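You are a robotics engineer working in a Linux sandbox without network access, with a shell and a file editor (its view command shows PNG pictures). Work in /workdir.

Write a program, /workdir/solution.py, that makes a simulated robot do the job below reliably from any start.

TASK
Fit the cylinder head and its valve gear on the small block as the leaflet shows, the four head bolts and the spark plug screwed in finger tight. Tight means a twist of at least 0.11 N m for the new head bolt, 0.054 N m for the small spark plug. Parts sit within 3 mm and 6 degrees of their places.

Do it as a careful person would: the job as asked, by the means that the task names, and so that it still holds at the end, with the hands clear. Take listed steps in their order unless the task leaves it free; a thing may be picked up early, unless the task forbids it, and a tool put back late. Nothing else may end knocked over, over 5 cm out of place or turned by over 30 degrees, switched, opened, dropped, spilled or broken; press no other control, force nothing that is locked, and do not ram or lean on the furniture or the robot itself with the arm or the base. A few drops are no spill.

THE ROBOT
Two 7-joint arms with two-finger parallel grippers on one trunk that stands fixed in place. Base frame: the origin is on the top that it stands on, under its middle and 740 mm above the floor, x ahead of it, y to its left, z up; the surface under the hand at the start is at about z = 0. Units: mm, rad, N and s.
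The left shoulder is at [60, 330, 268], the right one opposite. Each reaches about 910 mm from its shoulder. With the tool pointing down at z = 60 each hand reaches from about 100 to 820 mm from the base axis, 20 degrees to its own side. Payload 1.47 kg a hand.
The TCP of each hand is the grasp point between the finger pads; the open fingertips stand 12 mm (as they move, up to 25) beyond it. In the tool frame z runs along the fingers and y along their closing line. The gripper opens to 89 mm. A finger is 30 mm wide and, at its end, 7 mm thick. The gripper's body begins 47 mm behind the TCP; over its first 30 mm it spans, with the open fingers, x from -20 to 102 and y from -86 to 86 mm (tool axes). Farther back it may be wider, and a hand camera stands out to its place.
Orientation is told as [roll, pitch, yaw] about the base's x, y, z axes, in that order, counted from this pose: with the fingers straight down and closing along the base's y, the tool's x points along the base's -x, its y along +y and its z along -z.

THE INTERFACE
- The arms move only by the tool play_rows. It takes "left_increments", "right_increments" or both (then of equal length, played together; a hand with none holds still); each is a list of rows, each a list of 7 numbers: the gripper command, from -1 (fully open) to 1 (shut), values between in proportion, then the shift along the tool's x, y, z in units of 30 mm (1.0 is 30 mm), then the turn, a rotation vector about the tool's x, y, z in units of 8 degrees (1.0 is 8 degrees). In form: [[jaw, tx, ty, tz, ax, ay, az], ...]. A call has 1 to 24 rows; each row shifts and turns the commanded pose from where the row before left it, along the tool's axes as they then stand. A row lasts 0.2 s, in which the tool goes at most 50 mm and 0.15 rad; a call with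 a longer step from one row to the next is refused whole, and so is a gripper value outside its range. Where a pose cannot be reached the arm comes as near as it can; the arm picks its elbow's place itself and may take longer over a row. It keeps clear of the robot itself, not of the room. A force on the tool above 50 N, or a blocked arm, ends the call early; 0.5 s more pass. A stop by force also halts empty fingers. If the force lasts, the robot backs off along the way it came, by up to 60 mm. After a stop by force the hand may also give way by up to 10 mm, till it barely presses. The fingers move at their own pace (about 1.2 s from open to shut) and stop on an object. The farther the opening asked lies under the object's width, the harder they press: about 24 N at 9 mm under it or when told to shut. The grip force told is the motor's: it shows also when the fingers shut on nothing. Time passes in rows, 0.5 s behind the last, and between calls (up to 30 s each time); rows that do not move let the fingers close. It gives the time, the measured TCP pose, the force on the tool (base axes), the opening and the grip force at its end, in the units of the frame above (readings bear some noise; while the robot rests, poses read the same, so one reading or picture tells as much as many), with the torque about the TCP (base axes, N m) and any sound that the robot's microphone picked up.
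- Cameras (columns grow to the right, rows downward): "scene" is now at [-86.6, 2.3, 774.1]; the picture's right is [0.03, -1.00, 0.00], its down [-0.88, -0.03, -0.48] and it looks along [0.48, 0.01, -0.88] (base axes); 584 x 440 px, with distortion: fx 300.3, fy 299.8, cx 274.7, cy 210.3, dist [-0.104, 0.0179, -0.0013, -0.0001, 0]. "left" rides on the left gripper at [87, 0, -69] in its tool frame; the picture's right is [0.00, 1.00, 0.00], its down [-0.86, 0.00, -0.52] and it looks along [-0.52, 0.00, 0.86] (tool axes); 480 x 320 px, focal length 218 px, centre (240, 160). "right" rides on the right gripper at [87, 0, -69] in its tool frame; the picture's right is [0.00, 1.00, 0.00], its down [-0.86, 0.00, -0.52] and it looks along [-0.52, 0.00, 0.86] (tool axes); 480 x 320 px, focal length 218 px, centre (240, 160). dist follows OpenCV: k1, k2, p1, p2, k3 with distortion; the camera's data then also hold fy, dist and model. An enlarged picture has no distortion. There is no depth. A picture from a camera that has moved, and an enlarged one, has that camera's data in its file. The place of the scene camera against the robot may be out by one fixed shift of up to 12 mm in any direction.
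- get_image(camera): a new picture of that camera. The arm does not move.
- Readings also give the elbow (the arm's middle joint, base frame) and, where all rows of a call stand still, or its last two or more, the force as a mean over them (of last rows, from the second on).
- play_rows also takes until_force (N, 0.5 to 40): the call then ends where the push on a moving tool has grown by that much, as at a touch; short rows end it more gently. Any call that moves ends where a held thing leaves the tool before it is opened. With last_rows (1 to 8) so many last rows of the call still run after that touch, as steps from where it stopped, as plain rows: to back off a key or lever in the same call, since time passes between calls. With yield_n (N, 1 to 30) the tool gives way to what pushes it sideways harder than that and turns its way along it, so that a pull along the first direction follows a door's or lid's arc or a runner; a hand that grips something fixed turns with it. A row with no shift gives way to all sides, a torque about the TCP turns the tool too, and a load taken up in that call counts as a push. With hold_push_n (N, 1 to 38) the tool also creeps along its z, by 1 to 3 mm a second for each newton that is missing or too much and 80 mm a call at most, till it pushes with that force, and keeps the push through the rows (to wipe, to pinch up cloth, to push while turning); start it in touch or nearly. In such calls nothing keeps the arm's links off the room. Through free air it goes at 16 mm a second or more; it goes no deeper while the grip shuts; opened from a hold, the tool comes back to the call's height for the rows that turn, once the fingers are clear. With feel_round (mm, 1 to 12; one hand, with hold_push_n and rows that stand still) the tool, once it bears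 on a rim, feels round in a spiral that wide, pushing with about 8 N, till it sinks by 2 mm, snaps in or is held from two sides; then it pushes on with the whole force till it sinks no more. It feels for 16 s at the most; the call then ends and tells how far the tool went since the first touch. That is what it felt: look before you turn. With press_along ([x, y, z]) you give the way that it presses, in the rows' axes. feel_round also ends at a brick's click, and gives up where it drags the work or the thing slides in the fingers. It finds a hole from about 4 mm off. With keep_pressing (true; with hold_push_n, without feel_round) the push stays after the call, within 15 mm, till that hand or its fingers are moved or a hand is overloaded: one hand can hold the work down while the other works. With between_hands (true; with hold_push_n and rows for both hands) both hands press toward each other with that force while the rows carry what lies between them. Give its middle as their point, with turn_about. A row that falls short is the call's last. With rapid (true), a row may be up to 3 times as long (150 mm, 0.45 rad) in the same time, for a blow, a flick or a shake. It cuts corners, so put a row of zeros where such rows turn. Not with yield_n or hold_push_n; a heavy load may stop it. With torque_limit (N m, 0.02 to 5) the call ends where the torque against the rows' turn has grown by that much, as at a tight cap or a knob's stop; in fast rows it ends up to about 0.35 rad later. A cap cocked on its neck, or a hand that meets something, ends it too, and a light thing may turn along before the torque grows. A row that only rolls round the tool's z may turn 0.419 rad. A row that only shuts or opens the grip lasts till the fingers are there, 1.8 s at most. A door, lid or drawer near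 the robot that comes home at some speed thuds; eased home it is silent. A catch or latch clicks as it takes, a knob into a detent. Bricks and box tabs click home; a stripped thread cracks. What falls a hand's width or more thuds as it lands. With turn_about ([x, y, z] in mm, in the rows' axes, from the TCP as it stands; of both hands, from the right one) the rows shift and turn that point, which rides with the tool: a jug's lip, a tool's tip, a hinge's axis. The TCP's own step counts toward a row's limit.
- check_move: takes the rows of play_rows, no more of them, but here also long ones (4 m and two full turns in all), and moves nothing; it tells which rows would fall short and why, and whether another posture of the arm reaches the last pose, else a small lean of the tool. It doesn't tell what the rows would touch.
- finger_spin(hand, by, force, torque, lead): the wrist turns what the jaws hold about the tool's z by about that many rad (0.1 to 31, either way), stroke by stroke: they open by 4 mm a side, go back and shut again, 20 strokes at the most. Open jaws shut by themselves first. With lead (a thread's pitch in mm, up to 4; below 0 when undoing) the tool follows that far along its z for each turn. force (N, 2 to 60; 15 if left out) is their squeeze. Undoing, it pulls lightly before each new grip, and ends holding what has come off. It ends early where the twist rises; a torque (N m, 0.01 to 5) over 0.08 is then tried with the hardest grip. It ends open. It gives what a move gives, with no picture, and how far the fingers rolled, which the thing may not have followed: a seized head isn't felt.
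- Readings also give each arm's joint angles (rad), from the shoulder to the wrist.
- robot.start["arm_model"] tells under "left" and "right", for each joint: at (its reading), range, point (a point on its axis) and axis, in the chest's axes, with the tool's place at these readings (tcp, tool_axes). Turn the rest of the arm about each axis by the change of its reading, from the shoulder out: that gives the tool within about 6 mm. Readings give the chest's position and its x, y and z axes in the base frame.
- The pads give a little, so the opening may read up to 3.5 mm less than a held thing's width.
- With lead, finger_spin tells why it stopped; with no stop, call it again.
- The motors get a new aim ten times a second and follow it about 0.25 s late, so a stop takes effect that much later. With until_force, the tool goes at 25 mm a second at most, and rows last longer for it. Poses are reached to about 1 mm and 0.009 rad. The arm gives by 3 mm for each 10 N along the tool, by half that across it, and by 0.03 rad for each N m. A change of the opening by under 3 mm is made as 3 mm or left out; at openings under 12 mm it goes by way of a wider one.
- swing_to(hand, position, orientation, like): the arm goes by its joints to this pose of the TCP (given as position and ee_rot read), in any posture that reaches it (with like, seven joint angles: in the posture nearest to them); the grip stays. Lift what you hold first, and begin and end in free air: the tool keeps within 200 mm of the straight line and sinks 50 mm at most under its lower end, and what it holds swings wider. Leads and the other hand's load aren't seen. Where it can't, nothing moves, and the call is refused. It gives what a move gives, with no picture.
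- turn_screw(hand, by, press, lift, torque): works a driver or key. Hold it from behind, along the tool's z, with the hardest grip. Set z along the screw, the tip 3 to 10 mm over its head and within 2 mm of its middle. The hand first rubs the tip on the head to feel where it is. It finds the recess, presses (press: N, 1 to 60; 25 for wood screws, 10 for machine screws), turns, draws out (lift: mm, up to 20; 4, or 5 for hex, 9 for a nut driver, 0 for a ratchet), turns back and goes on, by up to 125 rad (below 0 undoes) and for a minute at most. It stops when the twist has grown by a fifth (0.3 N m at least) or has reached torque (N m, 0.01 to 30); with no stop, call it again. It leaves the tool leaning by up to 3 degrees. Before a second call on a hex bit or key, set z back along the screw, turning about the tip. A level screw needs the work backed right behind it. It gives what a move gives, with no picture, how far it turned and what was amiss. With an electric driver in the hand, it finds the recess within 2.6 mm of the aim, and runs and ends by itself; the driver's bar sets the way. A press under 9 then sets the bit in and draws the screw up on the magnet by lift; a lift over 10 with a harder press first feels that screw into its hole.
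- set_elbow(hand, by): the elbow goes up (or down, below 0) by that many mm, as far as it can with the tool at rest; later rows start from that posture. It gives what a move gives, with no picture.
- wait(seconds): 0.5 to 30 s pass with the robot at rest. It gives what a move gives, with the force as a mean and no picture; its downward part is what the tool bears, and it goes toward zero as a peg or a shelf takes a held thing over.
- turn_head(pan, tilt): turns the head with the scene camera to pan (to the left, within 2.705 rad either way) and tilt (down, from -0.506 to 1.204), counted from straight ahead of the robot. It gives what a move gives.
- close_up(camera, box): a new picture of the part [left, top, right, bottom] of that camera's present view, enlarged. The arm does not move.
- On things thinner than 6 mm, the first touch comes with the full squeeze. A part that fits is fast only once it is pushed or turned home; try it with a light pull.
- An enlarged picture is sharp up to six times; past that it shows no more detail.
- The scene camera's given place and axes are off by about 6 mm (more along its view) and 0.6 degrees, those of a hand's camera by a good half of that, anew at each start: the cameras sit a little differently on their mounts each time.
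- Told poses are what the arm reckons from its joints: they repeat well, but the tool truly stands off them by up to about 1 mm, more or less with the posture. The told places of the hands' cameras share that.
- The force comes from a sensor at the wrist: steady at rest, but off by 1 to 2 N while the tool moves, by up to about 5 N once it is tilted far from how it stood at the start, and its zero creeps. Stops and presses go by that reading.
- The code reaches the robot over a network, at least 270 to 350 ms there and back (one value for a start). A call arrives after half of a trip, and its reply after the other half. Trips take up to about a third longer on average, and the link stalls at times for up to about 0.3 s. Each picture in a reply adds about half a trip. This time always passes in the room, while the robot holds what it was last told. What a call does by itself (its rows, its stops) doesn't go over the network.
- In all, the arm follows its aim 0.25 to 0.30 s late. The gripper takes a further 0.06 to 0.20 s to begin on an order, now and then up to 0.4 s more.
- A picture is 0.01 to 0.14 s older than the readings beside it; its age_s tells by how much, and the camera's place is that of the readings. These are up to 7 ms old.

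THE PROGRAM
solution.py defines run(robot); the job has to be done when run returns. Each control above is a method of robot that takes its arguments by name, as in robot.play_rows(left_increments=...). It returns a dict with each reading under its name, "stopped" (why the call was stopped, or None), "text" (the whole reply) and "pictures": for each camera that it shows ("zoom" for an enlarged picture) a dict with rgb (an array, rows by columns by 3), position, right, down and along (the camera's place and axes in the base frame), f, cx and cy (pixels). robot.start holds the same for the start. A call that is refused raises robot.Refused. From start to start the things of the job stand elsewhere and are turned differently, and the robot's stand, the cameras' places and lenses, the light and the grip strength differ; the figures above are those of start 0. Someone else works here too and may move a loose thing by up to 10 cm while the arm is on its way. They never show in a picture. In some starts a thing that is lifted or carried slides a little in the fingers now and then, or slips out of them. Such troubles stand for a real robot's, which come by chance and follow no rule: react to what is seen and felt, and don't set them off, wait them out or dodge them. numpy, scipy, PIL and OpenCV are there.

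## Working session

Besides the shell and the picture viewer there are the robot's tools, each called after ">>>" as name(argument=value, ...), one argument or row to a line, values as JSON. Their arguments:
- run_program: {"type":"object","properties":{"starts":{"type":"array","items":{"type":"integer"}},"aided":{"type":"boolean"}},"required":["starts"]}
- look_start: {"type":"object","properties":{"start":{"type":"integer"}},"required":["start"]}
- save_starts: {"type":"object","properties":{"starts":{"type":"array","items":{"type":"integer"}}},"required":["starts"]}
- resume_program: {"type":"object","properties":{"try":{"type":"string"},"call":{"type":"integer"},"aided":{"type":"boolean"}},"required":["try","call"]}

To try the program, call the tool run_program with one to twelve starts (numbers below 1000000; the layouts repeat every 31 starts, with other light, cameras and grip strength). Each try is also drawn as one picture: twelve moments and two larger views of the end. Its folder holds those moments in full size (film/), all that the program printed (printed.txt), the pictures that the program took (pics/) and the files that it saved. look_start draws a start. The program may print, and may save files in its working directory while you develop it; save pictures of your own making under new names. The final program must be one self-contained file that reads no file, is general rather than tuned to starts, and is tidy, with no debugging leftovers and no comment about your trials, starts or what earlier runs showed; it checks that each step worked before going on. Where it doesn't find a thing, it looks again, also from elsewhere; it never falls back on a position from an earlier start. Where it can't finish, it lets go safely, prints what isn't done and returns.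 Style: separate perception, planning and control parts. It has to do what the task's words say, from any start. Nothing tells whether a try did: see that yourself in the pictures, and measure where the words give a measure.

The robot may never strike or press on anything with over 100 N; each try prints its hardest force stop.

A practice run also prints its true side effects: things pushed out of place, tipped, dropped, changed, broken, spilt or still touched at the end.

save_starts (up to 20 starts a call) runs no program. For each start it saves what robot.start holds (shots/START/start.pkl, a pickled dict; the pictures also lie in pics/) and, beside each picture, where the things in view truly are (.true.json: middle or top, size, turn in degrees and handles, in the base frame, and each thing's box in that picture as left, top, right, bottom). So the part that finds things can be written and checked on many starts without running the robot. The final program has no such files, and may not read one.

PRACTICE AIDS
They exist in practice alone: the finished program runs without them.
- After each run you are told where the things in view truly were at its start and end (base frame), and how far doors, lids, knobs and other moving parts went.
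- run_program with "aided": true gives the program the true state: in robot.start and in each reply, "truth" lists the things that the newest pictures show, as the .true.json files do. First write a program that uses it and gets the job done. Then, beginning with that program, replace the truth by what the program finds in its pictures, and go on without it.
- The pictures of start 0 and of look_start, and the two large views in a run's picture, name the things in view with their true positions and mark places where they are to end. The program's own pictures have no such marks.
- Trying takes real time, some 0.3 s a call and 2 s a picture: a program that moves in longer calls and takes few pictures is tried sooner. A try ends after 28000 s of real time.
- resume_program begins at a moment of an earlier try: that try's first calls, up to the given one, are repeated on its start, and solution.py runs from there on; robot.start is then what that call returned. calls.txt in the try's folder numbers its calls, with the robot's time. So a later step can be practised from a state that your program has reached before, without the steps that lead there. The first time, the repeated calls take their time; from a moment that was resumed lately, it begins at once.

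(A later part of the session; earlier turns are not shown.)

```bash
cd /workdir; cat src/c1_view.py src/c2_fit.py
```

```text
# ----------------------------------------------------------------------------------------------
# Perception: pictures
# ----------------------------------------------------------------------------------------------

@dataclass
class Camera:
    """What is learnt about a hand's camera on this run."""
    mount: Pose = Pose()        # its true place, counted from its told place
    wood: np.ndarray = None     # the bench's hue as it sees it


class View:
    """An enlarged picture with its pinhole camera, and the hand that may hide some of it."""

    def __init__(self, picture, camera, hand):
        self.rgb, self.f = picture['rgb'], picture['f']
        self.centre = np.array([picture['cx'], picture['cy']]) - 0.5
        self.told = Pose(picture['position'], np.transpose([picture[k] for k in ('right', 'down', 'along')]))
        self.camera, self.hand = camera, hand
        self._fields = {}

    @property
    def eye(self):
        return self.told @ self.camera.mount

    def project(self, points):
        eye = self.eye
        q = (np.asarray(points, float) - eye.p) @ eye.R
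        return self.centre + self.f * q[..., :2] / np.maximum(q[..., 2:], 1.0)

    def scale(self, point):
        """Pixels per mm at a point."""
        eye = self.eye
        return self.f / max(1.0, float((point - eye.p) @ eye.R[:, 2]))

    def inside(self, pixels, margin=2.0):
        height, width = self.rgb.shape[:2]
        return ((pixels >= margin) & (pixels <= [width - 1 - margin, height - 1 - margin])).all(-1)

    def shows(self, point, radius=0.0):
        """Whether the ball round a point lies in the picture; with a radius below 0, whether it touches it."""
        return bool(self.inside(self.project(point), radius * self.scale(point)))

    def sample(self, image, pixels):
        pixels = np.asarray(pixels, np.float32)
        return cv2.remap(image, pixels[..., 0], pixels[..., 1], cv2.INTER_LINEAR, borderMode=cv2.BORDER_REPLICATE)

    def smooth(self, blur):
        return cv2.GaussianBlur(self.rgb.astype(np.float32), (0, 0), blur)

    def colours(self):
        """Logarithmic brightness, and the hue as red against blue and as red and blue against green."""
        red, green, blue = cv2.split(np.log(self.smooth(1.2) + 6))
        return (red + green + blue) / 3, cv2.merge([red - blue, (red + blue) / 2 - green])

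    def material(self, name):
        """The pixels that have a material's colour."""
        if name not in self._fields:
            light, hue = self.colours()
            warm, purple = cv2.split(hue - self.camera.wood.astype(np.float32))
            bench = (np.hypot(warm / 0.17, purple / 0.03) < 1) & (light > 3.4)
            rack = (warm > -0.08) & (warm < 0.45) & (purple > 0.025)
            plate = (warm < -0.48) & (light > 3)
            self._fields.update(
                {'any': np.ones_like(bench), 'not bare': ~(bench | plate)}, ground=bench | rack | plate, plate=plate,
                steel=(warm < -0.15) & (warm > -0.56) & (purple > 0),
                blue=(warm < -0.7) & (purple > 0.09),
                orange=warm > 0.25,
                brass=(purple < -0.06) & (warm > -0.25) & (light > 4.5))
        return self._fields[name]

    def edge_field(self, blur):
        """Per pixel the doubled direction of the colour's slope, of length near 1 on a clear edge."""
        blur = max(1.0, round(2 * blur) / 2)
        if blur not in self._fields:
            image = self.smooth(blur)
            gx, gy = cv2.Sobel(image, -1, 1, 0, scale=blur / 8), cv2.Sobel(image, -1, 0, 1, scale=blur / 8)
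            xx, yy, xy = (gx * gx).sum(2), (gy * gy).sum(2), (gx * gy).sum(2)
            weight = xx + yy + (0.035 * (image.mean(2) + 25)) ** 2
            self._fields[blur] = cv2.merge([(xx - yy) / weight, 2 * xy / weight]).astype(np.float16)
        return self._fields[blur].astype(np.float32)


def bench_hue(views):
    """The commonest hue of the well lit pixels."""
    hues = np.vstack([hue[::4, ::4][light[::4, ::4] > 3.8] for light, hue in (view.colours() for view in views)])
    common = np.median(hues, 0)
    for radius in (0.2, 0.1, 0.08):
        common = np.median(hues[np.linalg.norm(hues - common, axis=1) < radius], 0)
    return common


class Grid:
    """Square cells over a rectangle of the bench; arrays on it are indexed [y, x]."""

    def __init__(self, low, high, pitch):
        self.low, self.pitch = np.array(low[:2], float), pitch
        self.shape = tuple(int(count) for count in np.ceil((np.array(high[:2]) - self.low) / pitch)[::-1])

    def cells(self, points):
        return (np.asarray(points)[..., :2] - self.low) / self.pitch

    def place(self, cells):
        return self.low + self.pitch * np.asarray(cells, float)

    def read(self, array, points):
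        column, row = np.moveaxis(np.clip(self.cells(points).round().astype(int), 0, np.array(self.shape[::-1]) - 1), -1, 0)
        return array[row, column]

    def fill(self, array, points, value):
        """Paints the convex hull of the points."""
        hull = cv2.convexHull((16 * self.cells(points)).round().astype(np.int32))
        return cv2.fillConvexPoly(array, hull, float(value), shift=4)

    def flatten(self, view, image, z):
        """An image of a view as it lies on the plane at height z; 0 where the view does not reach."""
        eye = view.eye
        lens = np.array([[view.f, 0, view.centre[0]], [0, view.f, view.centre[1]], [0, 0, 1]])
        plane = np.transpose([self.pitch * X, self.pitch * Y, [*self.low, z] - eye.p])
        return cv2.warpPerspective(image.astype(np.float32), lens @ eye.R.T @ plane, self.shape[::-1],
                                   flags=cv2.INTER_LINEAR | cv2.WARP_INVERSE_MAP)


# ----------------------------------------------------------------------------------------------
# Perception: fitting a part's model to the edges in pictures
# ----------------------------------------------------------------------------------------------

def visible_edges(part, view, others):
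    """The part's edge points that the view shows, with their pixels and their normals in the picture.

    Last comes the number of points that a wider picture from the same place would show.
    """
    eye = view.eye.p
    points, tangents = part.outline(eye)
    for other in (part, view.hand, *others):
        aside = np.linalg.norm(np.cross(other.middle - eye, unit(part.middle - eye)))
        if aside < other.kind.radius + part.kind.radius:
            clear = ~other.hides(points, eye)
            points, tangents = points[clear], tangents[clear]
    pixels = view.project(points)
    seen = view.inside(pixels)
    along = unit(view.project(points[seen] + 0.1 * tangents[seen]) - pixels[seen])
    return points[seen], pixels[seen], along @ [[0, 1], [-1, 0]], len(points)


def agreement(part, views, others=(), shifts=np.zeros((1, 3)), blur=0.4):
    """For each shift of the part, how well the pictures' edges run along the model's: about 0 to 1."""
    total, count, least = np.zeros(len(shifts)), 0, 12
    for view in views:
        points, pixels, normals, unhidden = visible_edges(part, view, others)
        if len(points):
            doubled = np.stack([normals[:, 0] ** 2 - normals[:, 1] ** 2, 2 * normals[:, 0] * normals[:, 1]], 1)
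            found = view.sample(view.edge_field(blur * view.scale(part.middle)), view.project(points + shifts[:, None]))
            total, count, least = total + (found * doubled).sum((1, 2)), count + len(points), max(least, 0.8 * unhidden)
    return total / max(count, least)


def align(part, views, others, reach, turns=(0,)):
    """The best of the level shifts within reach and of these turns, with its agreement."""
    pitch = max(0.7, reach / 12)
    steps = pitch * np.arange(-int(reach / pitch), int(reach / pitch) + 1)
    shifts = np.array([[x, y, 0] for x in steps for y in steps if np.hypot(x, y) <= reach])
    results = []
    for turn in turns:
        turned = part.pose.turned(Z, turn, part.middle)
        scores = agreement(Part(part.kind, turned), views, others, shifts, 0.8 * pitch)
        results.append((scores.max(), Part(part.kind, turned.shifted(shifts[scores.argmax()]))))
    return max(results, key=lambda result: result[0])


@dataclass
class Matches:
    """Model points, in the part's own frame, and the edges found for them in one view."""
    view: View
    points: np.ndarray
    pixels: np.ndarray
    normals: np.ndarray
    weights: np.ndarray

    def misses(self, pose):
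        """By how many mm each model point misses its edge, weighted."""
        return ((self.view.project(pose(self.points)) - self.pixels) * self.normals).sum(1) * self.weights


def match_edges(part, view, others, reach):
    """Looks across each visible model edge, as far as `reach`, for the clearest step in colour."""
    points, pixels, normals, _ = visible_edges(part, view, others)
    if not len(points):
        return None
    scale = view.scale(part.middle)
    span = max(2.5, reach * scale)
    offsets = np.linspace(-span, span, 21)
    pitch = offsets[1] - offsets[0]
    profiles = view.sample(view.smooth(max(0.8, span / 6)), pixels[:, None] + offsets[:, None] * normals[:, None])
    slopes = np.linalg.norm(np.gradient(profiles, axis=1), axis=2) / (profiles.mean((1, 2)) + 25)[:, None]
    rows, best = np.arange(len(points)), (slopes * (1 - 0.6 * (offsets / span) ** 2)).argmax(1).clip(1, 19)
    before, peak, after = (slopes[rows, best + step] for step in (-1, 0, 1))
    between = np.clip((after - before) / np.maximum(2 * (2 * peak - before - after), 1e-6), -1, 1)
    found = pixels + (offsets[best] + between * pitch)[:, None] * normals
    strength = peak / pitch * max(1.0, span / 6)
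    weights = strength / np.hypot(strength, 0.04) * (peak >= 0.97 * np.maximum(before, after)) * view.inside(found)
    return Matches(view, part.pose.inverse()(points), found, normals, weights / scale)


def moved(pose, about, freedoms, amounts):
    """The pose after so many steps of each freedom; a freedom is a shift and a turn about a point."""
    twist = np.asarray(amounts) @ freedoms
    return pose.turned(twist[3:], 1, about).shifted(twist[:3])


def freedoms_of(shifts=(), turns=()):
    """Ways to move, each as long as the move that is to be expected along it."""
    return np.array([[*shift, 0, 0, 0] for shift in shifts] + [[0, 0, 0, *turn] for turn in turns], float)


def refine(part, views, others, freedoms, reaches=(1.6, 1.0, 0.6), about=None):
    """Moves the part along its freedoms until its edges lie on those in the views."""
    start, about, amounts = part.pose, part.middle if about is None else about, np.zeros(len(freedoms))
    for reach in reaches:
        matches = [found for found in (match_edges(part, view, others, reach) for view in views) if found]

        def misses(trial):
            pose = moved(start, about, freedoms, trial)
            return np.concatenate([found.misses(pose) for found in matches] + [0.3 * trial])

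        amounts = least_squares(misses, amounts, loss='cauchy', f_scale=reach / 4, max_nfev=12).x
        part = Part(part.kind, moved(start, about, freedoms, amounts))
    return part


def best_views(views, part, count=3):
    """The views of a part from the few places that look down on it most steeply."""
    showing = [view for view in views if view.inside(view.project(part.outline(view.eye.p)[0])).mean() > 0.1]
    slants = [round(1 - unit(view.eye.p - part.middle)[2], 3) for view in showing]
    return [view for view, slant in zip(showing, slants) if slant in sorted(set(slants))[:count]]


def locate(part, views, others=(), reach=6.0, turn=6.0, height_play=0.0):
    """Finds a part near where it is thought to be. Gives the agreement and the part as found."""
    half = np.ptp(part.pose(part.kind.corners)[:, :2], axis=0).max() / 2
    count = int(np.ceil(turn / np.degrees(1.8 / half))) if part.period else 0
    _, part = align(part, views, others, reach, turn / max(count, 1) * np.arange(-count, count + 1))
    freedoms = freedoms_of([3 * X, 3 * Y, height_play * Z], [6 * Z] if part.period else [])
    part = refine(part, views, others, freedoms, ((4, 3) if height_play > 8 else ()) + (1.6, 1.0, 0.6))
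    return float(agreement(part, views, others)[0]), part
```

```bash
cd /workdir; cat src/c3_search.py src/c4_scene.py
```

```text
# ----------------------------------------------------------------------------------------------
# Perception: searching the bench
# ----------------------------------------------------------------------------------------------

BENCH = Grid((-40, -800), (760, 800), 2.0)


def blanked(view, parts):
    """1 where a view shows none of these parts, else 0. Things may stand on the block's plate."""
    free = np.ones(view.rgb.shape[:2], np.uint8)
    for part in parts:
        if view.shows(part.middle, -part.kind.radius):
            for solid in part.kind.solids:
                if solid is not PLATE:
                    pixels = view.project(part.pose(solid.corners))
                    cv2.fillConvexPoly(free, cv2.convexHull(pixels.round().astype(np.int32)), 0)
    return cv2.erode(free, np.ones((5, 5)))


def material_map(views, material, z, known=()):
    """The share of the views that see a material at each cell of the plane at height z."""
    sums = np.zeros((*BENCH.shape, 2), np.float32)
    for view in views:
        free = blanked(view, known)
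        sums += BENCH.flatten(view, cv2.merge([free, free * view.material(material)]), z)
    return sums[..., 1] / np.maximum(sums[..., 0], 0.5)


def signed_distance(mask):
    """For each cell of the bench the mm to the mask; below 0 inside it."""
    outside, inside = (cv2.distanceTransform(side.astype(np.uint8), cv2.DIST_L2, 5) for side in (~mask, mask))
    return BENCH.pitch * np.clip(outside - inside, -500, 500)


def find_clutter(views):
    """Where the bench ends, or bears something wider than any part: the leaflet, a bottle, the robot."""
    labels, _ = ndimage.label(material_map(views, 'ground', 0) > 0.2)
    taken = labels != 1 + np.bincount(labels.ravel())[1:].argmax()
    core = (signed_distance(taken) < -54) | (signed_distance(labels == 0) < -30) & (material_map(views, 'any', 0) < 0.5)
    clutter = (taken & (signed_distance(core) < 80)).astype(np.uint8)
    for centre, radius in ROBOT_FEET:
        BENCH.fill(clutter, ring(centre, radius)[:, 0], 1)
    return clutter > 0


def likely_places(part, views, known, clutter, count):
    """The part, shifted and turned to where a patch of its colour has its size and shape."""
    solids = [part.pose(solid.corners) for solid in part.kind.solids]
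    corners = np.vstack(solids)[:, :2]
    share = material_map(views, part.kind.material, solids[0][:, 2].max(), known)
    half = BENCH.pitch * np.ceil(np.hypot(*corners.T).max() / BENCH.pitch + 4)
    stamp = Grid([-half] * 2, [half + BENCH.pitch / 2] * 2, BENCH.pitch)
    rim_weight = 2.5 if part.kind.radius < 50 else 1.2
    yaws, scores = np.arange(0, max(part.period, 1), 10), []
    for yaw in yaws:
        inner = np.zeros(stamp.shape, np.float32)
        for points in solids:
            stamp.fill(inner, points @ rotation(Z, yaw).T, 1)
        rim = cv2.dilate(inner, np.ones((7, 7))) - inner
        scores.append(cv2.filter2D(share ** 2, -1, inner / inner.sum() - rim_weight * rim / rim.sum()))
    best, best_yaw = np.max(scores, 0), yaws[np.argmax(scores, 0)]
    window = 2 * int(np.ptp(corners, axis=0).min() / 2 / BENCH.pitch + 1) + 1
    peaks = (best == ndimage.maximum_filter(best, window)) & (best > 0.02) & (signed_distance(clutter) > 4)
    rows, columns = np.nonzero(peaks)
    order = np.argsort(-best[rows, columns])[:count]
    return [Part(part.kind, Pose.level([*BENCH.place((column, row)), 0], best_yaw[row, column]) @ part.pose)
            for row, column in zip(rows[order], columns[order])]


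def resting(part, known):
    """The part, lifted onto the block's plate where it would else be sunk in it."""
    corners = part.pose(part.kind.corners)
    for block in (other for other in known if other.kind is BLOCK):
        own = block.pose.inverse()(corners)
        sunk = (PLATE.distance(own * [1, 1, 0] + Z) < -0.5) & (own[:, 2] < PLATE.high[2])
        feet = own[:, 2] < own[:, 2].min() + 2
        if sunk[feet].mean() > 0.6:
            return part.moved(Pose((PLATE.high[2] - own[:, 2].min()) * Z))
        if sunk.any():
            return part.moved(Pose((PLATE.high[2] - own[sunk, 2].min()) / 2 * Z))
    return part


def search(kind, views, known, clutter, poses=None, height_play=0.0):
    """The parts of a kind that the views show, apart from those known, each with its agreement, the best first."""
    results = []
    for pose in poses or kind.laid_out:
        for guess in likely_places(Part(kind, pose), views, known, clutter, kind.count + int(2 + 80 / kind.radius)):
            guess = resting(guess, known)
            near = best_views(views, guess)
            for flip in ((0, 180) if guess.period == 360 else (0,)) if near else ():
                part = Part(kind, guess.pose.turned(Z, flip, guess.middle))
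                results.append(locate(part, near, known, 5 + kind.radius / 10, 30 if guess.period == 60 else 8, height_play))
    found = []
    for score, part in sorted(results, key=lambda result: -result[0]):
        if not any(min(other.distance(part.middle), part.distance(other.middle)) < 2 for other in [*known, *(p for _, p in found)]):
            found.append((score, part))
    return found


def calibrate(camera, views, block):
    """Learns the camera's mount from views of the bare deck. Gives the block as this camera then sees it."""
    sightings = [(view, *locate(block, [view], reach=12, turn=2, height_play=12)) for view in views]
    matches = [match_edges(seen, view, (), 0.6) for view, score, seen in sightings if score > 0.7]
    spread = np.array([4, 4, 7, 0.4, 0.4, 0.4, 10, 10, 3])

    def block_pose(values):
        return Pose.level([block.pose.p[0] + values[6], block.pose.p[1] + values[7], 0], block.pose.yaw + values[8])

    def misses(values):
        camera.mount = Pose(values[:3], rotation(values[3:6], 1))
        return np.concatenate([found.misses(block_pose(values)) for found in matches] + [values / spread])

    values = least_squares(misses, np.zeros(9), loss='soft_l1', f_scale=0.5).x
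    fitted = len(matches) >= 4 and np.median(np.abs(misses(values))) < 0.5
    return Part(BLOCK, block_pose(values)) if fitted else None


# ----------------------------------------------------------------------------------------------
# Perception: what stands where
# ----------------------------------------------------------------------------------------------

LEVELS = (6, 10, 18, 30, 44, 70, 100, 130, 165, 200, 240, 280)
CONVINCING = {CAMSHAFT: 0.22, PLUG: 0.42, DOWEL: 0.45}


def convincing(kind):
    """The least agreement at which a part is taken to be there."""
    return CONVINCING.get(kind, 0.5)


class Scene:
    """The parts as last seen, and the height of whatever else stands on the bench."""

    def __init__(self):
        self.views, self.loose, self.fitted = [], [], []
        self.clutter = np.zeros(BENCH.shape, bool)
        self.reliefs = []
        self.block = None

    @property
    def parts(self):
        return [self.block, *self.fitted, *self.loose] if self.block else []

    def besides(self, *parts):
        return [other for other in self.parts if other not in parts]

    def fitted_one(self, kind):
        return next(part for part in self.fitted if part.kind is kind)

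    def missing(self, kind):
        return kind.count - sum(part.kind is kind for part in self.fitted + self.loose)

    def see_block_at(self, pose):
        """Each arm has its own reckoning of the block; what is fitted on it goes along."""
        change = pose @ self.block.pose.inverse()
        for part in (self.block, *self.fitted):
            part.pose = change @ part.pose

    def find_block(self):
        self.clutter = find_clutter(self.views)
        cameras = {id(view.camera): view.camera for view in self.views}.values()
        results = [result for camera in cameras for result in search(
            BLOCK, [view for view in self.views if view.camera is camera], [], self.clutter, height_play=12)]
        score, block = max(results, key=lambda result: result[0], default=(0, None))
        if score > 0.6:
            self.block = Part(BLOCK, Pose.level(block.pose.p * [1, 1, 0], block.pose.yaw))

    def find_missing(self, views, kinds=LOOSE_KINDS):
        for kind in kinds:
            if self.missing(kind) > 0:
                found = search(kind, views, self.parts, self.clutter)[:self.missing(kind)]
                self.loose += [part for score, part in found if score > convincing(kind)]
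        self._line_up_washers()

    def _line_up_washers(self):
        """Washers on their rail get their x axis along it."""
        washers = [part for part in self.loose if part.kind is WASHER and part.on_stand]
        if len(washers) > 1:
            places = np.array([part.pose.p for part in washers])
            along = np.linalg.svd(places - places.mean(0))[2][0]
            for part in washers:
                part.pose = Pose.level(part.pose.p, bearing(along))

    def map_heights(self):
        """Racks get the height that goes with their parts; wider things reach up as far as no view sees through."""
        stuff = ndimage.binary_opening(material_map(self.views, 'not bare', 3, self.parts) > 0.7, np.ones((5, 5)))
        stuff = ndimage.binary_closing(stuff, np.ones((7, 7)))
        heights = 30.0 * stuff
        places = BENCH.place(np.moveaxis(np.indices(BENCH.shape)[::-1], 0, -1))
        nearest = np.full(BENCH.shape, 30.0)
        for part in (part for part in self.loose if part.on_stand and part.kind is not CAMSHAFT):
            beyond = np.linalg.norm(places - part.middle[:2], axis=-1) - part.kind.radius / 3
            heights[stuff & (beyond < nearest)] = part.kind.stand
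            nearest = np.minimum(nearest, beyond)
        foreign = stuff & (material_map(self.views, 'ground', 3) < 0.3)
        tall = self.clutter | foreign & (signed_distance(signed_distance(foreign) < -16) < 24)
        for below, level in zip(LEVELS[3:], LEVELS[4:]):
            heights[tall] = level
            tall &= material_map(self.views, 'ground', level) < 0.2
        self.reliefs = [signed_distance(heights > below) for below in (0, *LEVELS[:-1])]

    def clearance(self, points, besides=()):
        """For each point the mm to the nearest thing; below 0 inside it."""
        room = points[:, 2] + 1.0
        for level, relief in zip(LEVELS, self.reliefs):
            aside, above = BENCH.read(relief, points), points[:, 2] - level
            outside = np.hypot(np.maximum(aside, 0), np.maximum(above, 0))
            room = np.minimum(room, np.where(outside > 0, outside, np.maximum(aside, above)))
        for part in self.besides(*besides):
            near = np.linalg.norm(points - part.middle, axis=1) < part.kind.radius + 30
            if near.any():
                room[near] = np.minimum(room[near], part.distance(points[near]))
        return room
```

```bash
cd /workdir; cat src/d_plan.py src/e_control.py
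```

```text
# ----------------------------------------------------------------------------------------------
# Planning
# ----------------------------------------------------------------------------------------------

@dataclass(eq=False)
class Step:
    """One picture of the leaflet."""
    kind: Kind
    base: Kind              # the part that the seats are counted from
    seats: list
    entry: float            # how far above its seat the part is clear of all that guides it
    rim: float              # how far above its seat the surface lies that fingertips can land on
    push: float             # N to seat it with
    play: float             # how far off its seat it may be left, sideways
    thread: float = 0.0     # how far it is screwed in from where it is set down
    torque: float = 0.0     # N m to screw it in with


def seats_at(places, z):
    return [Pose((*place, z)) for place in places]


STEPS = [
    Step(DOWEL, BLOCK, seats_at(DOWEL_HOLES, DECK - 12), entry=12, rim=12, push=8, play=1.5),
    Step(GASKET, BLOCK, seats_at([(0, 0)], DECK), entry=12, rim=0, push=4, play=1.6),
    Step(HEAD, BLOCK, seats_at([(0, 0)], DECK + 2), entry=10, rim=0, push=10, play=1.6),
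    Step(SPRING, HEAD, seats_at(BORES, 12), entry=19, rim=19, push=3, play=2.6),
    Step(TAPPET, HEAD, seats_at(BORES, 19.9), entry=15, rim=11, push=7, play=1.8),
    Step(CAMSHAFT, HEAD, seats_at([(-3, 0)], 45), entry=12, rim=0, push=5, play=1.6),
    Step(CAP, HEAD, seats_at([(-38, 0), (38, 0)], 46), entry=10, rim=0, push=4, play=1.2),
    Step(WASHER, HEAD, seats_at(BOLT_HOLES, 60), entry=2, rim=0, push=3, play=1.4),
    Step(BOLT, HEAD, seats_at(BOLT_HOLES, -2), entry=65, rim=65, push=4, play=2.0, thread=8, torque=0.2),
    Step(PLUG, HEAD, seats_at([PLUG_HOLE], 16), entry=6, rim=4, push=4, play=2.5, thread=8, torque=0.1),
]
THREAD_PITCH = 1.25
ALL_ROUND = tuple(range(0, 360, 15))

# Per kind: where the fingertips go, the width there, the tool's yaws, and its shifts along its x.
HOLDS = {
    DOWEL: ([(0, 0, 14)], 10, ALL_ROUND, (0, -6, 6, -11, 11)),
    GASKET: ([(0, 32.6, -3), (0, -32.6, -3)], 23, (0, 180), (0,)),
    HEAD: ([(0, 0, 22)], 30, (0, 180), (0,)),
    SPRING: ([(0, 0, 16)], 17, ALL_ROUND, (0, -5, 5, -9, 9)),
    TAPPET: ([(0, 0, 12)], 22, ALL_ROUND, (0, -5, 5, -9, 9)),
    CAMSHAFT: ([(-52, 0, 12)], 6, (90, 270), (0,)),
    CAP: ([(0, 0, 3.5)], 56, (0, 180), (0, -4, 4)),
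    WASHER: ([(0, 0, -0.7)], 18, (0, 180), (0, -5, 5)),
    BOLT: ([(0, 0, 77)], 14, range(30, 360, 60), (0,)),
    PLUG: ([(0, 0, 50)], 10, ALL_ROUND, (0,)),
}
STEEPEST_LEAN = 46


@dataclass(eq=False)
class Grasp:
    tool: Pose      # in the part's frame
    width: int
    opening: int    # while the fingers come down
    gap: float      # how far above its seat the part is when the fingertips land
    cost: float

    @property
    def tips(self):
        return self.tool(fingertip(self.width) * Z)


@dataclass(eq=False)
class Transfer:
    side: str
    part: Part
    grasp: Grasp
    turn: Pose      # the turn, of those that the part's shape leaves free, with which it is seated
    cost: float

    @property
    def pick(self):
        return self.part.pose @ self.grasp.tool


def grasps(part, rim):
    points, width, yaws, shifts = HOLDS[part.kind]
    rolls = [0]
    if part.kind is CAMSHAFT:
        upright = np.degrees(np.arctan2(-part.pose.R[2, 1], part.pose.R[2, 2]))
        rolls = [roll for roll in range(0, 360, 5) if abs(wrap(roll - upright)) < STEEPEST_LEAN - 1]
    for point, yaw, shift, roll, spare in product(points, yaws, shifts, rolls, (12, 7)):
        tool = Pose.tool(point, yaw) @ Pose((shift, 0, -fingertip(width)))
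        yield Grasp(Pose(R=rotation(X, roll)) @ tool, width, width + spare, max(0, rim - point[2]),
                    (shift / 4) ** 2 + (12 - spare))


def seat_turns(kind):
    """The turns that a part may be seated with, each with its cost."""
    if kind is CAMSHAFT:
        return [(Pose(R=rotation(X, roll)), 200 * (roll != 0) + 3 * abs(roll)) for roll in range(-180, 180, 5)]
    return [(Pose.level((0, 0, 0), yaw), 0) for yaw in np.arange(0, 360, kind.period or 15)]


def strain(side, tool):
    """How awkward a pose is for an arm; infinite where it is out of reach."""
    wrist = tool(-200 * Z) - 200 * Z
    radius, twist = apart(wrist, SHOULDER[side]), abs(wrist_twist(side, tool))
    heights = (30, 130, 250, 370, 430)
    spare = min(radius - np.interp(wrist[2], heights, (172, 150, 130, 110, 110)),
                np.interp(wrist[2], heights, (722, 715, 680, 620, 570)) - radius)
    if spare < 0 or twist > 170 or tool.tilt > STEEPEST_LEAN:
        return np.inf
    return (max(0, 50 - spare) / 8) ** 2 + (twist / 90) ** 2 + (max(0, twist - 135) / 4) ** 2 + (tool.tilt / 8) ** 2


def crowding(scene, tool, width, besides):
    """The cost of how near the hand comes to other things, the fingers and the rest of it taken apart."""
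    points = hand_points(width)
    room = scene.clearance(tool(points), besides)
    cost = 0.0
    for part, wanted in ((points[:, 2] > -22, 5), (points[:, 2] <= -22, 18)):
        least = room[part].min()
        cost += 30 * max(0, 1 - least / wanted) ** 2 + 60 * max(0, 1 - least) + np.maximum(wanted - room[part], 0).mean()
    return cost


def transfers(scene, step, parts, seat, active, failed):
    """The ways to bring one of these parts to a seat, the best first. Ways like those that failed come late."""
    known = {}

    def cost_at(side, tool, width, part):
        cost = strain(side, tool)
        key = (*tool.p.round(1), *tool.R[:, :2].ravel().round(2), width)
        if np.isfinite(cost) and key not in known:
            known[key] = crowding(scene, tool, width, parts if part is None else [part])
        return cost + known.get(key, 0)

    ways = []
    for part, side in product(parts, SIDE_SIGN):
        turns = seat_turns(part.kind)
        for grasp in grasps(part, step.rim):
            pick = part.pose @ grasp.tool
            cost = grasp.cost + cost_at(side, pick, grasp.opening, part) + 8 * (side != active)
            cost += sum(40 * (side == way.side) * (1 + 3 * (np.linalg.norm(pick.turn_to(way.pick)) < 40))
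                        for way in failed if apart(way.part.middle, part.middle) < 10)
            if np.isfinite(cost):
                places = [(seat @ turn @ grasp.tool).shifted((grasp.gap + 2) * Z) for turn, _ in turns]
                costs = [extra + cost_at(side, place, grasp.width + 6, None) for place, (_, extra) in zip(places, turns)]
                ways += [Transfer(side, part, grasp, turns[index][0], cost + costs[index])
                         for index in np.argsort(costs)[:2] if np.isfinite(costs[index])]
    return sorted(ways, key=lambda way: way.cost)


def bulk(width, held):
    """Points all over the hand and what it holds, in the tool's frame."""
    points = hand_points(round(width))
    if held is None:
        return points
    return np.vstack([points] + [held.pose(solid.surface(10)) for solid in held.kind.solids])


def free_height(scene, tool, points, margin):
    """The lowest height, from the tool's own up, at which these points of it have room."""
    for rise in range(0, 320, 10):
        if scene.clearance(tool(points) + rise * Z).min() > margin:
            break
    return tool.p[2] + rise


def sweep(side, start, twist, goal):
    """Poses from start to goal in even steps round the shoulder, which never wind the wrist up."""
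    def polar(tool, turn):
        lean = Pose.tool(tool.p, tool.yaw).inverse() @ tool
        return np.array([bearing(tool.p - SHOULDER[side]), turn, apart(tool.p, SHOULDER[side]), tool.p[2], *Pose().turn_to(lean)])

    first, last = polar(start, twist), polar(goal, wrist_twist(side, goal))
    change = last - first
    length = np.linalg.norm([np.radians(change[0]) * max(first[2], last[2]), change[2], change[3]])
    count = int(np.ceil(max(1, length / 38, (abs(change[0] + change[1]) + np.linalg.norm(change[4:])) / 8)))
    poses = []
    for azimuth, turn, radius, z, *lean in first + np.linspace(0, 1, count + 1)[:, None] * change:
        poses.append(Pose.tool(SHOULDER[side] + radius * heading(azimuth) + z * Z, azimuth + turn + 180) @ Pose(R=rotation(lean, 1)))
    return poses


def route(scene, side, start, twist, goal, points):
    """Poses that lead from start to goal over all that stands between, and no higher than needed."""
    poses = sweep(side, start, twist, goal)
    floor = 55 - min((tool(points)[:, 2].min() - tool.p[2] for tool in (start, goal)))
    needed = [free_height(scene, tool.shifted(max(0, floor - tool.p[2]) * Z), points, 14) for tool in poses]
    needed = ndimage.maximum_filter1d(np.where(needed > np.array([tool.p[2] for tool in poses]) + 1, needed, 0), 3)
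    heights = np.maximum(needed, [tool.p[2] for tool in poses])
    heights = np.minimum(np.maximum.accumulate(heights), np.maximum.accumulate(heights[::-1])[::-1])
    path = [Pose((*tool.p[:2], z), tool.R) for tool, z in zip(poses, heights)] + [goal]
    return [tool for before, tool in zip([start] + path, path)
            if np.linalg.norm(tool.p - before.p) + np.linalg.norm(before.turn_to(tool)) > 0.3]


def viewpoint(target, yaw, height, lean):
    """The upright tool whose camera looks at a target from this height, so many degrees off the vertical."""
    axes = Pose.tool((0, 0, 0), yaw)
    return axes.shifted(target + height * Z + axes(X) * height * np.tan(np.radians(lean)) - axes(HAND_CAMERA.p))


def viewpoints(scene, side, target, yaw, width, height=170, lean=12):
    """Poses in reach and in the clear that show a target steeply, those most like the wish first."""
    options = []
    for turn, rise, slant in product((0, -30, 30, -70, 70, 180), (0, 35, 70, 120), (lean, 22, 32)):
        tool = viewpoint(target, yaw + turn, height + rise, slant)
        options.append((abs(turn) / 2 + rise / 8 + abs(slant - lean) + strain(side, tool) / 4, tool))
    for cost, tool in sorted(options, key=lambda option: option[0]):
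        if np.isfinite(cost) and scene.clearance(tool(hand_points(round(width)))).min() > 14:
            if not any(part.hides(target[None] + 2 * Z, tool(HAND_CAMERA.p))[0] for part in scene.parts if part.distance(target) > 3):
                yield tool


def park_pose(side):
    azimuth = 65 * SIDE_SIGN[side]
    return Pose.tool(SHOULDER[side] + 330 * heading(azimuth) + 400 * Z, azimuth + 180)


def survey_poses(side, again):
    """A sweep high over the arm's half of the bench; when it has to look again, from other places."""
    xs, ys, yaw = ((170, 310, 450, 560), (600, 330, 60), 180) if again else ((220, 400, 580), (480, 150), 180)
    places = [(x, y * SIDE_SIGN[side], 370) for index, y in enumerate(ys) for x in xs[::(-1) ** index]]
    return [tool for tool in (Pose.tool(place, yaw) for place in places) if np.isfinite(strain(side, tool))]


def calibration_poses(scene, side):
    """Views of the deck from two heights at each of three turns of the wrist."""
    deck = scene.block.pose(DECK * Z)
    plain = bearing(deck - SHOULDER[side]) + 180
    wishes = ((-90, 170, 17), (-90, 270, 30), (0, 170, 30), (0, 270, 12), (90, 270, 30), (90, 170, 17))
    poses = (next(viewpoints(scene, side, deck, plain + twist, FULL_OPENING, height, lean), None) for twist, height, lean in wishes)
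    return [tool for tool in poses if tool is not None]


# ----------------------------------------------------------------------------------------------
# Control
# ----------------------------------------------------------------------------------------------

class Arm:
    """Moves one arm to poses in the base frame and takes pictures with its camera."""

    ROW_MM, ROW_DEGREES, ROWS_PER_CALL = 30.0, 8.0, 24

    def __init__(self, robot, side, readings):
        self.robot, self.side, self.readings = robot, side, readings
        self.aim = self.pose
        self.jaw = self._jaw_for(self.width)
        self.camera = Camera()

    # Readings

    def _reading(self, name):
        return self.readings[f'{self.side}_{name}']

    @property
    def pose(self):
        axes = Rotation.from_euler('xyz', self._reading('ee_rot')).as_matrix() @ TOOL_DOWN
        return Pose(self._reading('position'), axes)

    @property
    def width(self):
        return self._reading('grip_width')

    @property
    def force(self):
        return np.array(self._reading('force'), float)

    @property
    def twist(self):
        """The wrist's turn from the middle of its range."""
        last_joint = np.degrees(self._reading('joint angles')[6]) * SIDE_SIGN[self.side]
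        twist = wrist_twist(self.side, self.pose)
        return twist + 360 * round((last_joint - twist) / 360)

    # Rows

    @staticmethod
    def _jaw_for(width):
        return float(np.clip(1 - 2 * width / FULL_OPENING, -1, 1))

    def _rows(self, goals, step, turn):
        """Rows through the goals, rounded as the robot rounds them, each with the pose it ends at."""
        rows, at = [], self.aim
        for goal in goals:
            start, spin = at, at.turn_to(goal)
            count = int(np.ceil(max(np.linalg.norm(goal.p - start.p) / step, np.linalg.norm(spin) / turn, 1)))
            for share in np.arange(1, count + 1) / count:
                wanted = Pose(start.p + share * (goal.p - start.p), rotation(spin, share) @ start.R)
                shift = (at.R.T @ (wanted.p - at.p)).round(1)
                angles = (at.R.T @ at.turn_to(wanted)).round(1)
                at = at @ Pose(shift, rotation(angles, 1))
                row = [self.jaw, *(shift / self.ROW_MM), *(angles / self.ROW_DEGREES)]
                rows.append(([float(value) for value in row], at))
        return rows

    def _play(self, rows, **options):
        reply = self.robot.play_rows(**{f'{self.side}_increments': rows}, **options)
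        self.readings.update(reply)
        return reply

    def _still(self, count, **options):
        return self._play([[self.jaw] + [0.0] * 6] * count, **options)

    def _anchor(self):
        """Keeps the reckoned aim within the arm's known play of the measured pose."""
        pose = self.pose
        spin = np.clip(pose.turn_to(self.aim), -0.25, 0.25)
        self.aim = Pose(pose.p + np.clip(self.aim.p - pose.p, -0.5, 0.5), rotation(spin, 1) @ pose.R)

    # Moves

    def can_reach(self, goals):
        goals = goals or [self.aim]
        for thin in range(1, len(goals) + 1):
            rows = [row for row, _ in self._rows(goals[::-thin][::-1], 600, 120)]
            if len(rows) <= self.ROWS_PER_CALL:
                break
        reply = self.robot.check_move(**{f'{self.side}_increments': rows})
        return 'fall short' not in reply['text']

    def move(self, *goals, step=45.0, turn=8.3, **guard):
        """Goes through the goals. Tells whether it got to the last one."""
        rows = self._rows(goals, step, turn)
        for first in range(0, len(rows), self.ROWS_PER_CALL):
            batch = rows[first:first + self.ROWS_PER_CALL]
            reply = self._play([row for row, _ in batch], **guard)
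            if reply['stopped'] or 'out of reach' in reply['text']:
                self.aim = self.pose
                return False
            self.aim = batch[-1][1]
        self._anchor()
        return True

    def settle(self, goal):
        """Goes to a goal nearby in free air and corrects what is left of the error."""
        for _ in range(3):
            if np.abs(goal.p - self.pose.p).max() < 0.55 and np.abs(self.pose.turn_to(goal)).max() < 0.3:
                break
            self.move(goal)

    def rise(self, by, **options):
        return self.move(self.aim.shifted(by * Z), **options)

    def press(self, force, seconds, **options):
        """Creeps along the tool until it pushes with this force."""
        reply = self._still(int(np.clip(seconds / 0.2, 2, self.ROWS_PER_CALL)), hold_push_n=force, **options)
        self.aim = self.pose
        return reply

    def grip(self, width):
        self.jaw = self._jaw_for(width)
        self._still(1)

    def spin(self, radians, torque):
        """Screws in what stands between the fingers."""
        reply = self.robot.finger_spin(hand=self.side, by=radians, torque=torque, lead=THREAD_PITCH)
        self.readings.update(reply)
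        self.aim, self.jaw = self.pose, self._jaw_for(self.width)
        return reply

    def swing(self, goal):
        """Goes by the joints to a goal, into the plain posture with the elbow up."""
        azimuth = bearing(goal.p - SHOULDER[self.side])
        like = [-SIDE_SIGN[self.side] * np.radians(azimuth), -0.4, 0.0, 1.9, 0.0, 1.6, 0.0]
        self.readings.update(self.robot.swing_to(
            hand=self.side, position=goal.p.tolist(), orientation=[0.0, 0.0, float(np.radians(goal.yaw))],
            like=[float(angle) for angle in like]))
        self.aim = self.pose

    # Pictures

    def pictures(self, left, top, width, tiles=1):
        """Enlarged views that tile a box of the camera's picture."""
        wide = 3 * int(np.ceil(width / tiles / 3))
        high = wide * 2 // 3
        left, top = int(np.clip(left, 0, 480 - tiles * wide)), int(np.clip(top, 0, 320 - tiles * high))
        views = []
        for row, column in np.ndindex(tiles, tiles):
            x, y = left + column * wide, top + row * high
            reply = self.robot.close_up(camera=self.side, box=[x, y, x + wide, y + high])
            self.readings.update(reply)
            views.append(View(reply['pictures']['zoom'], self.camera, Part(fingers(round(self.width)), self.pose)))
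        return views

    def overview(self):
        """All that the camera sees beside the fingers."""
        return self.pictures(102, 6, 276, tiles=2)

    def pictures_of(self, points, margin, tiles=1):
        """Enlarged views that take in these points, and so many mm round them."""
        seen = (self.pose @ HAND_CAMERA @ self.camera.mount).inverse()(points)
        depths = np.maximum(seen[:, 2:], 20)
        pixels = (240, 160) + HAND_FOCAL * seen[:, :2] / depths
        room = HAND_FOCAL * margin / depths
        low, high = np.clip([(pixels - room).min(0), (pixels + room).max(0)], 0, (480, 320))
        width = np.clip(max((high - low) * (1, 1.5)), 80 * tiles, 474)
        return self.pictures(*((low + high) / 2 - (width / 2, width / 3)), width, tiles)
```

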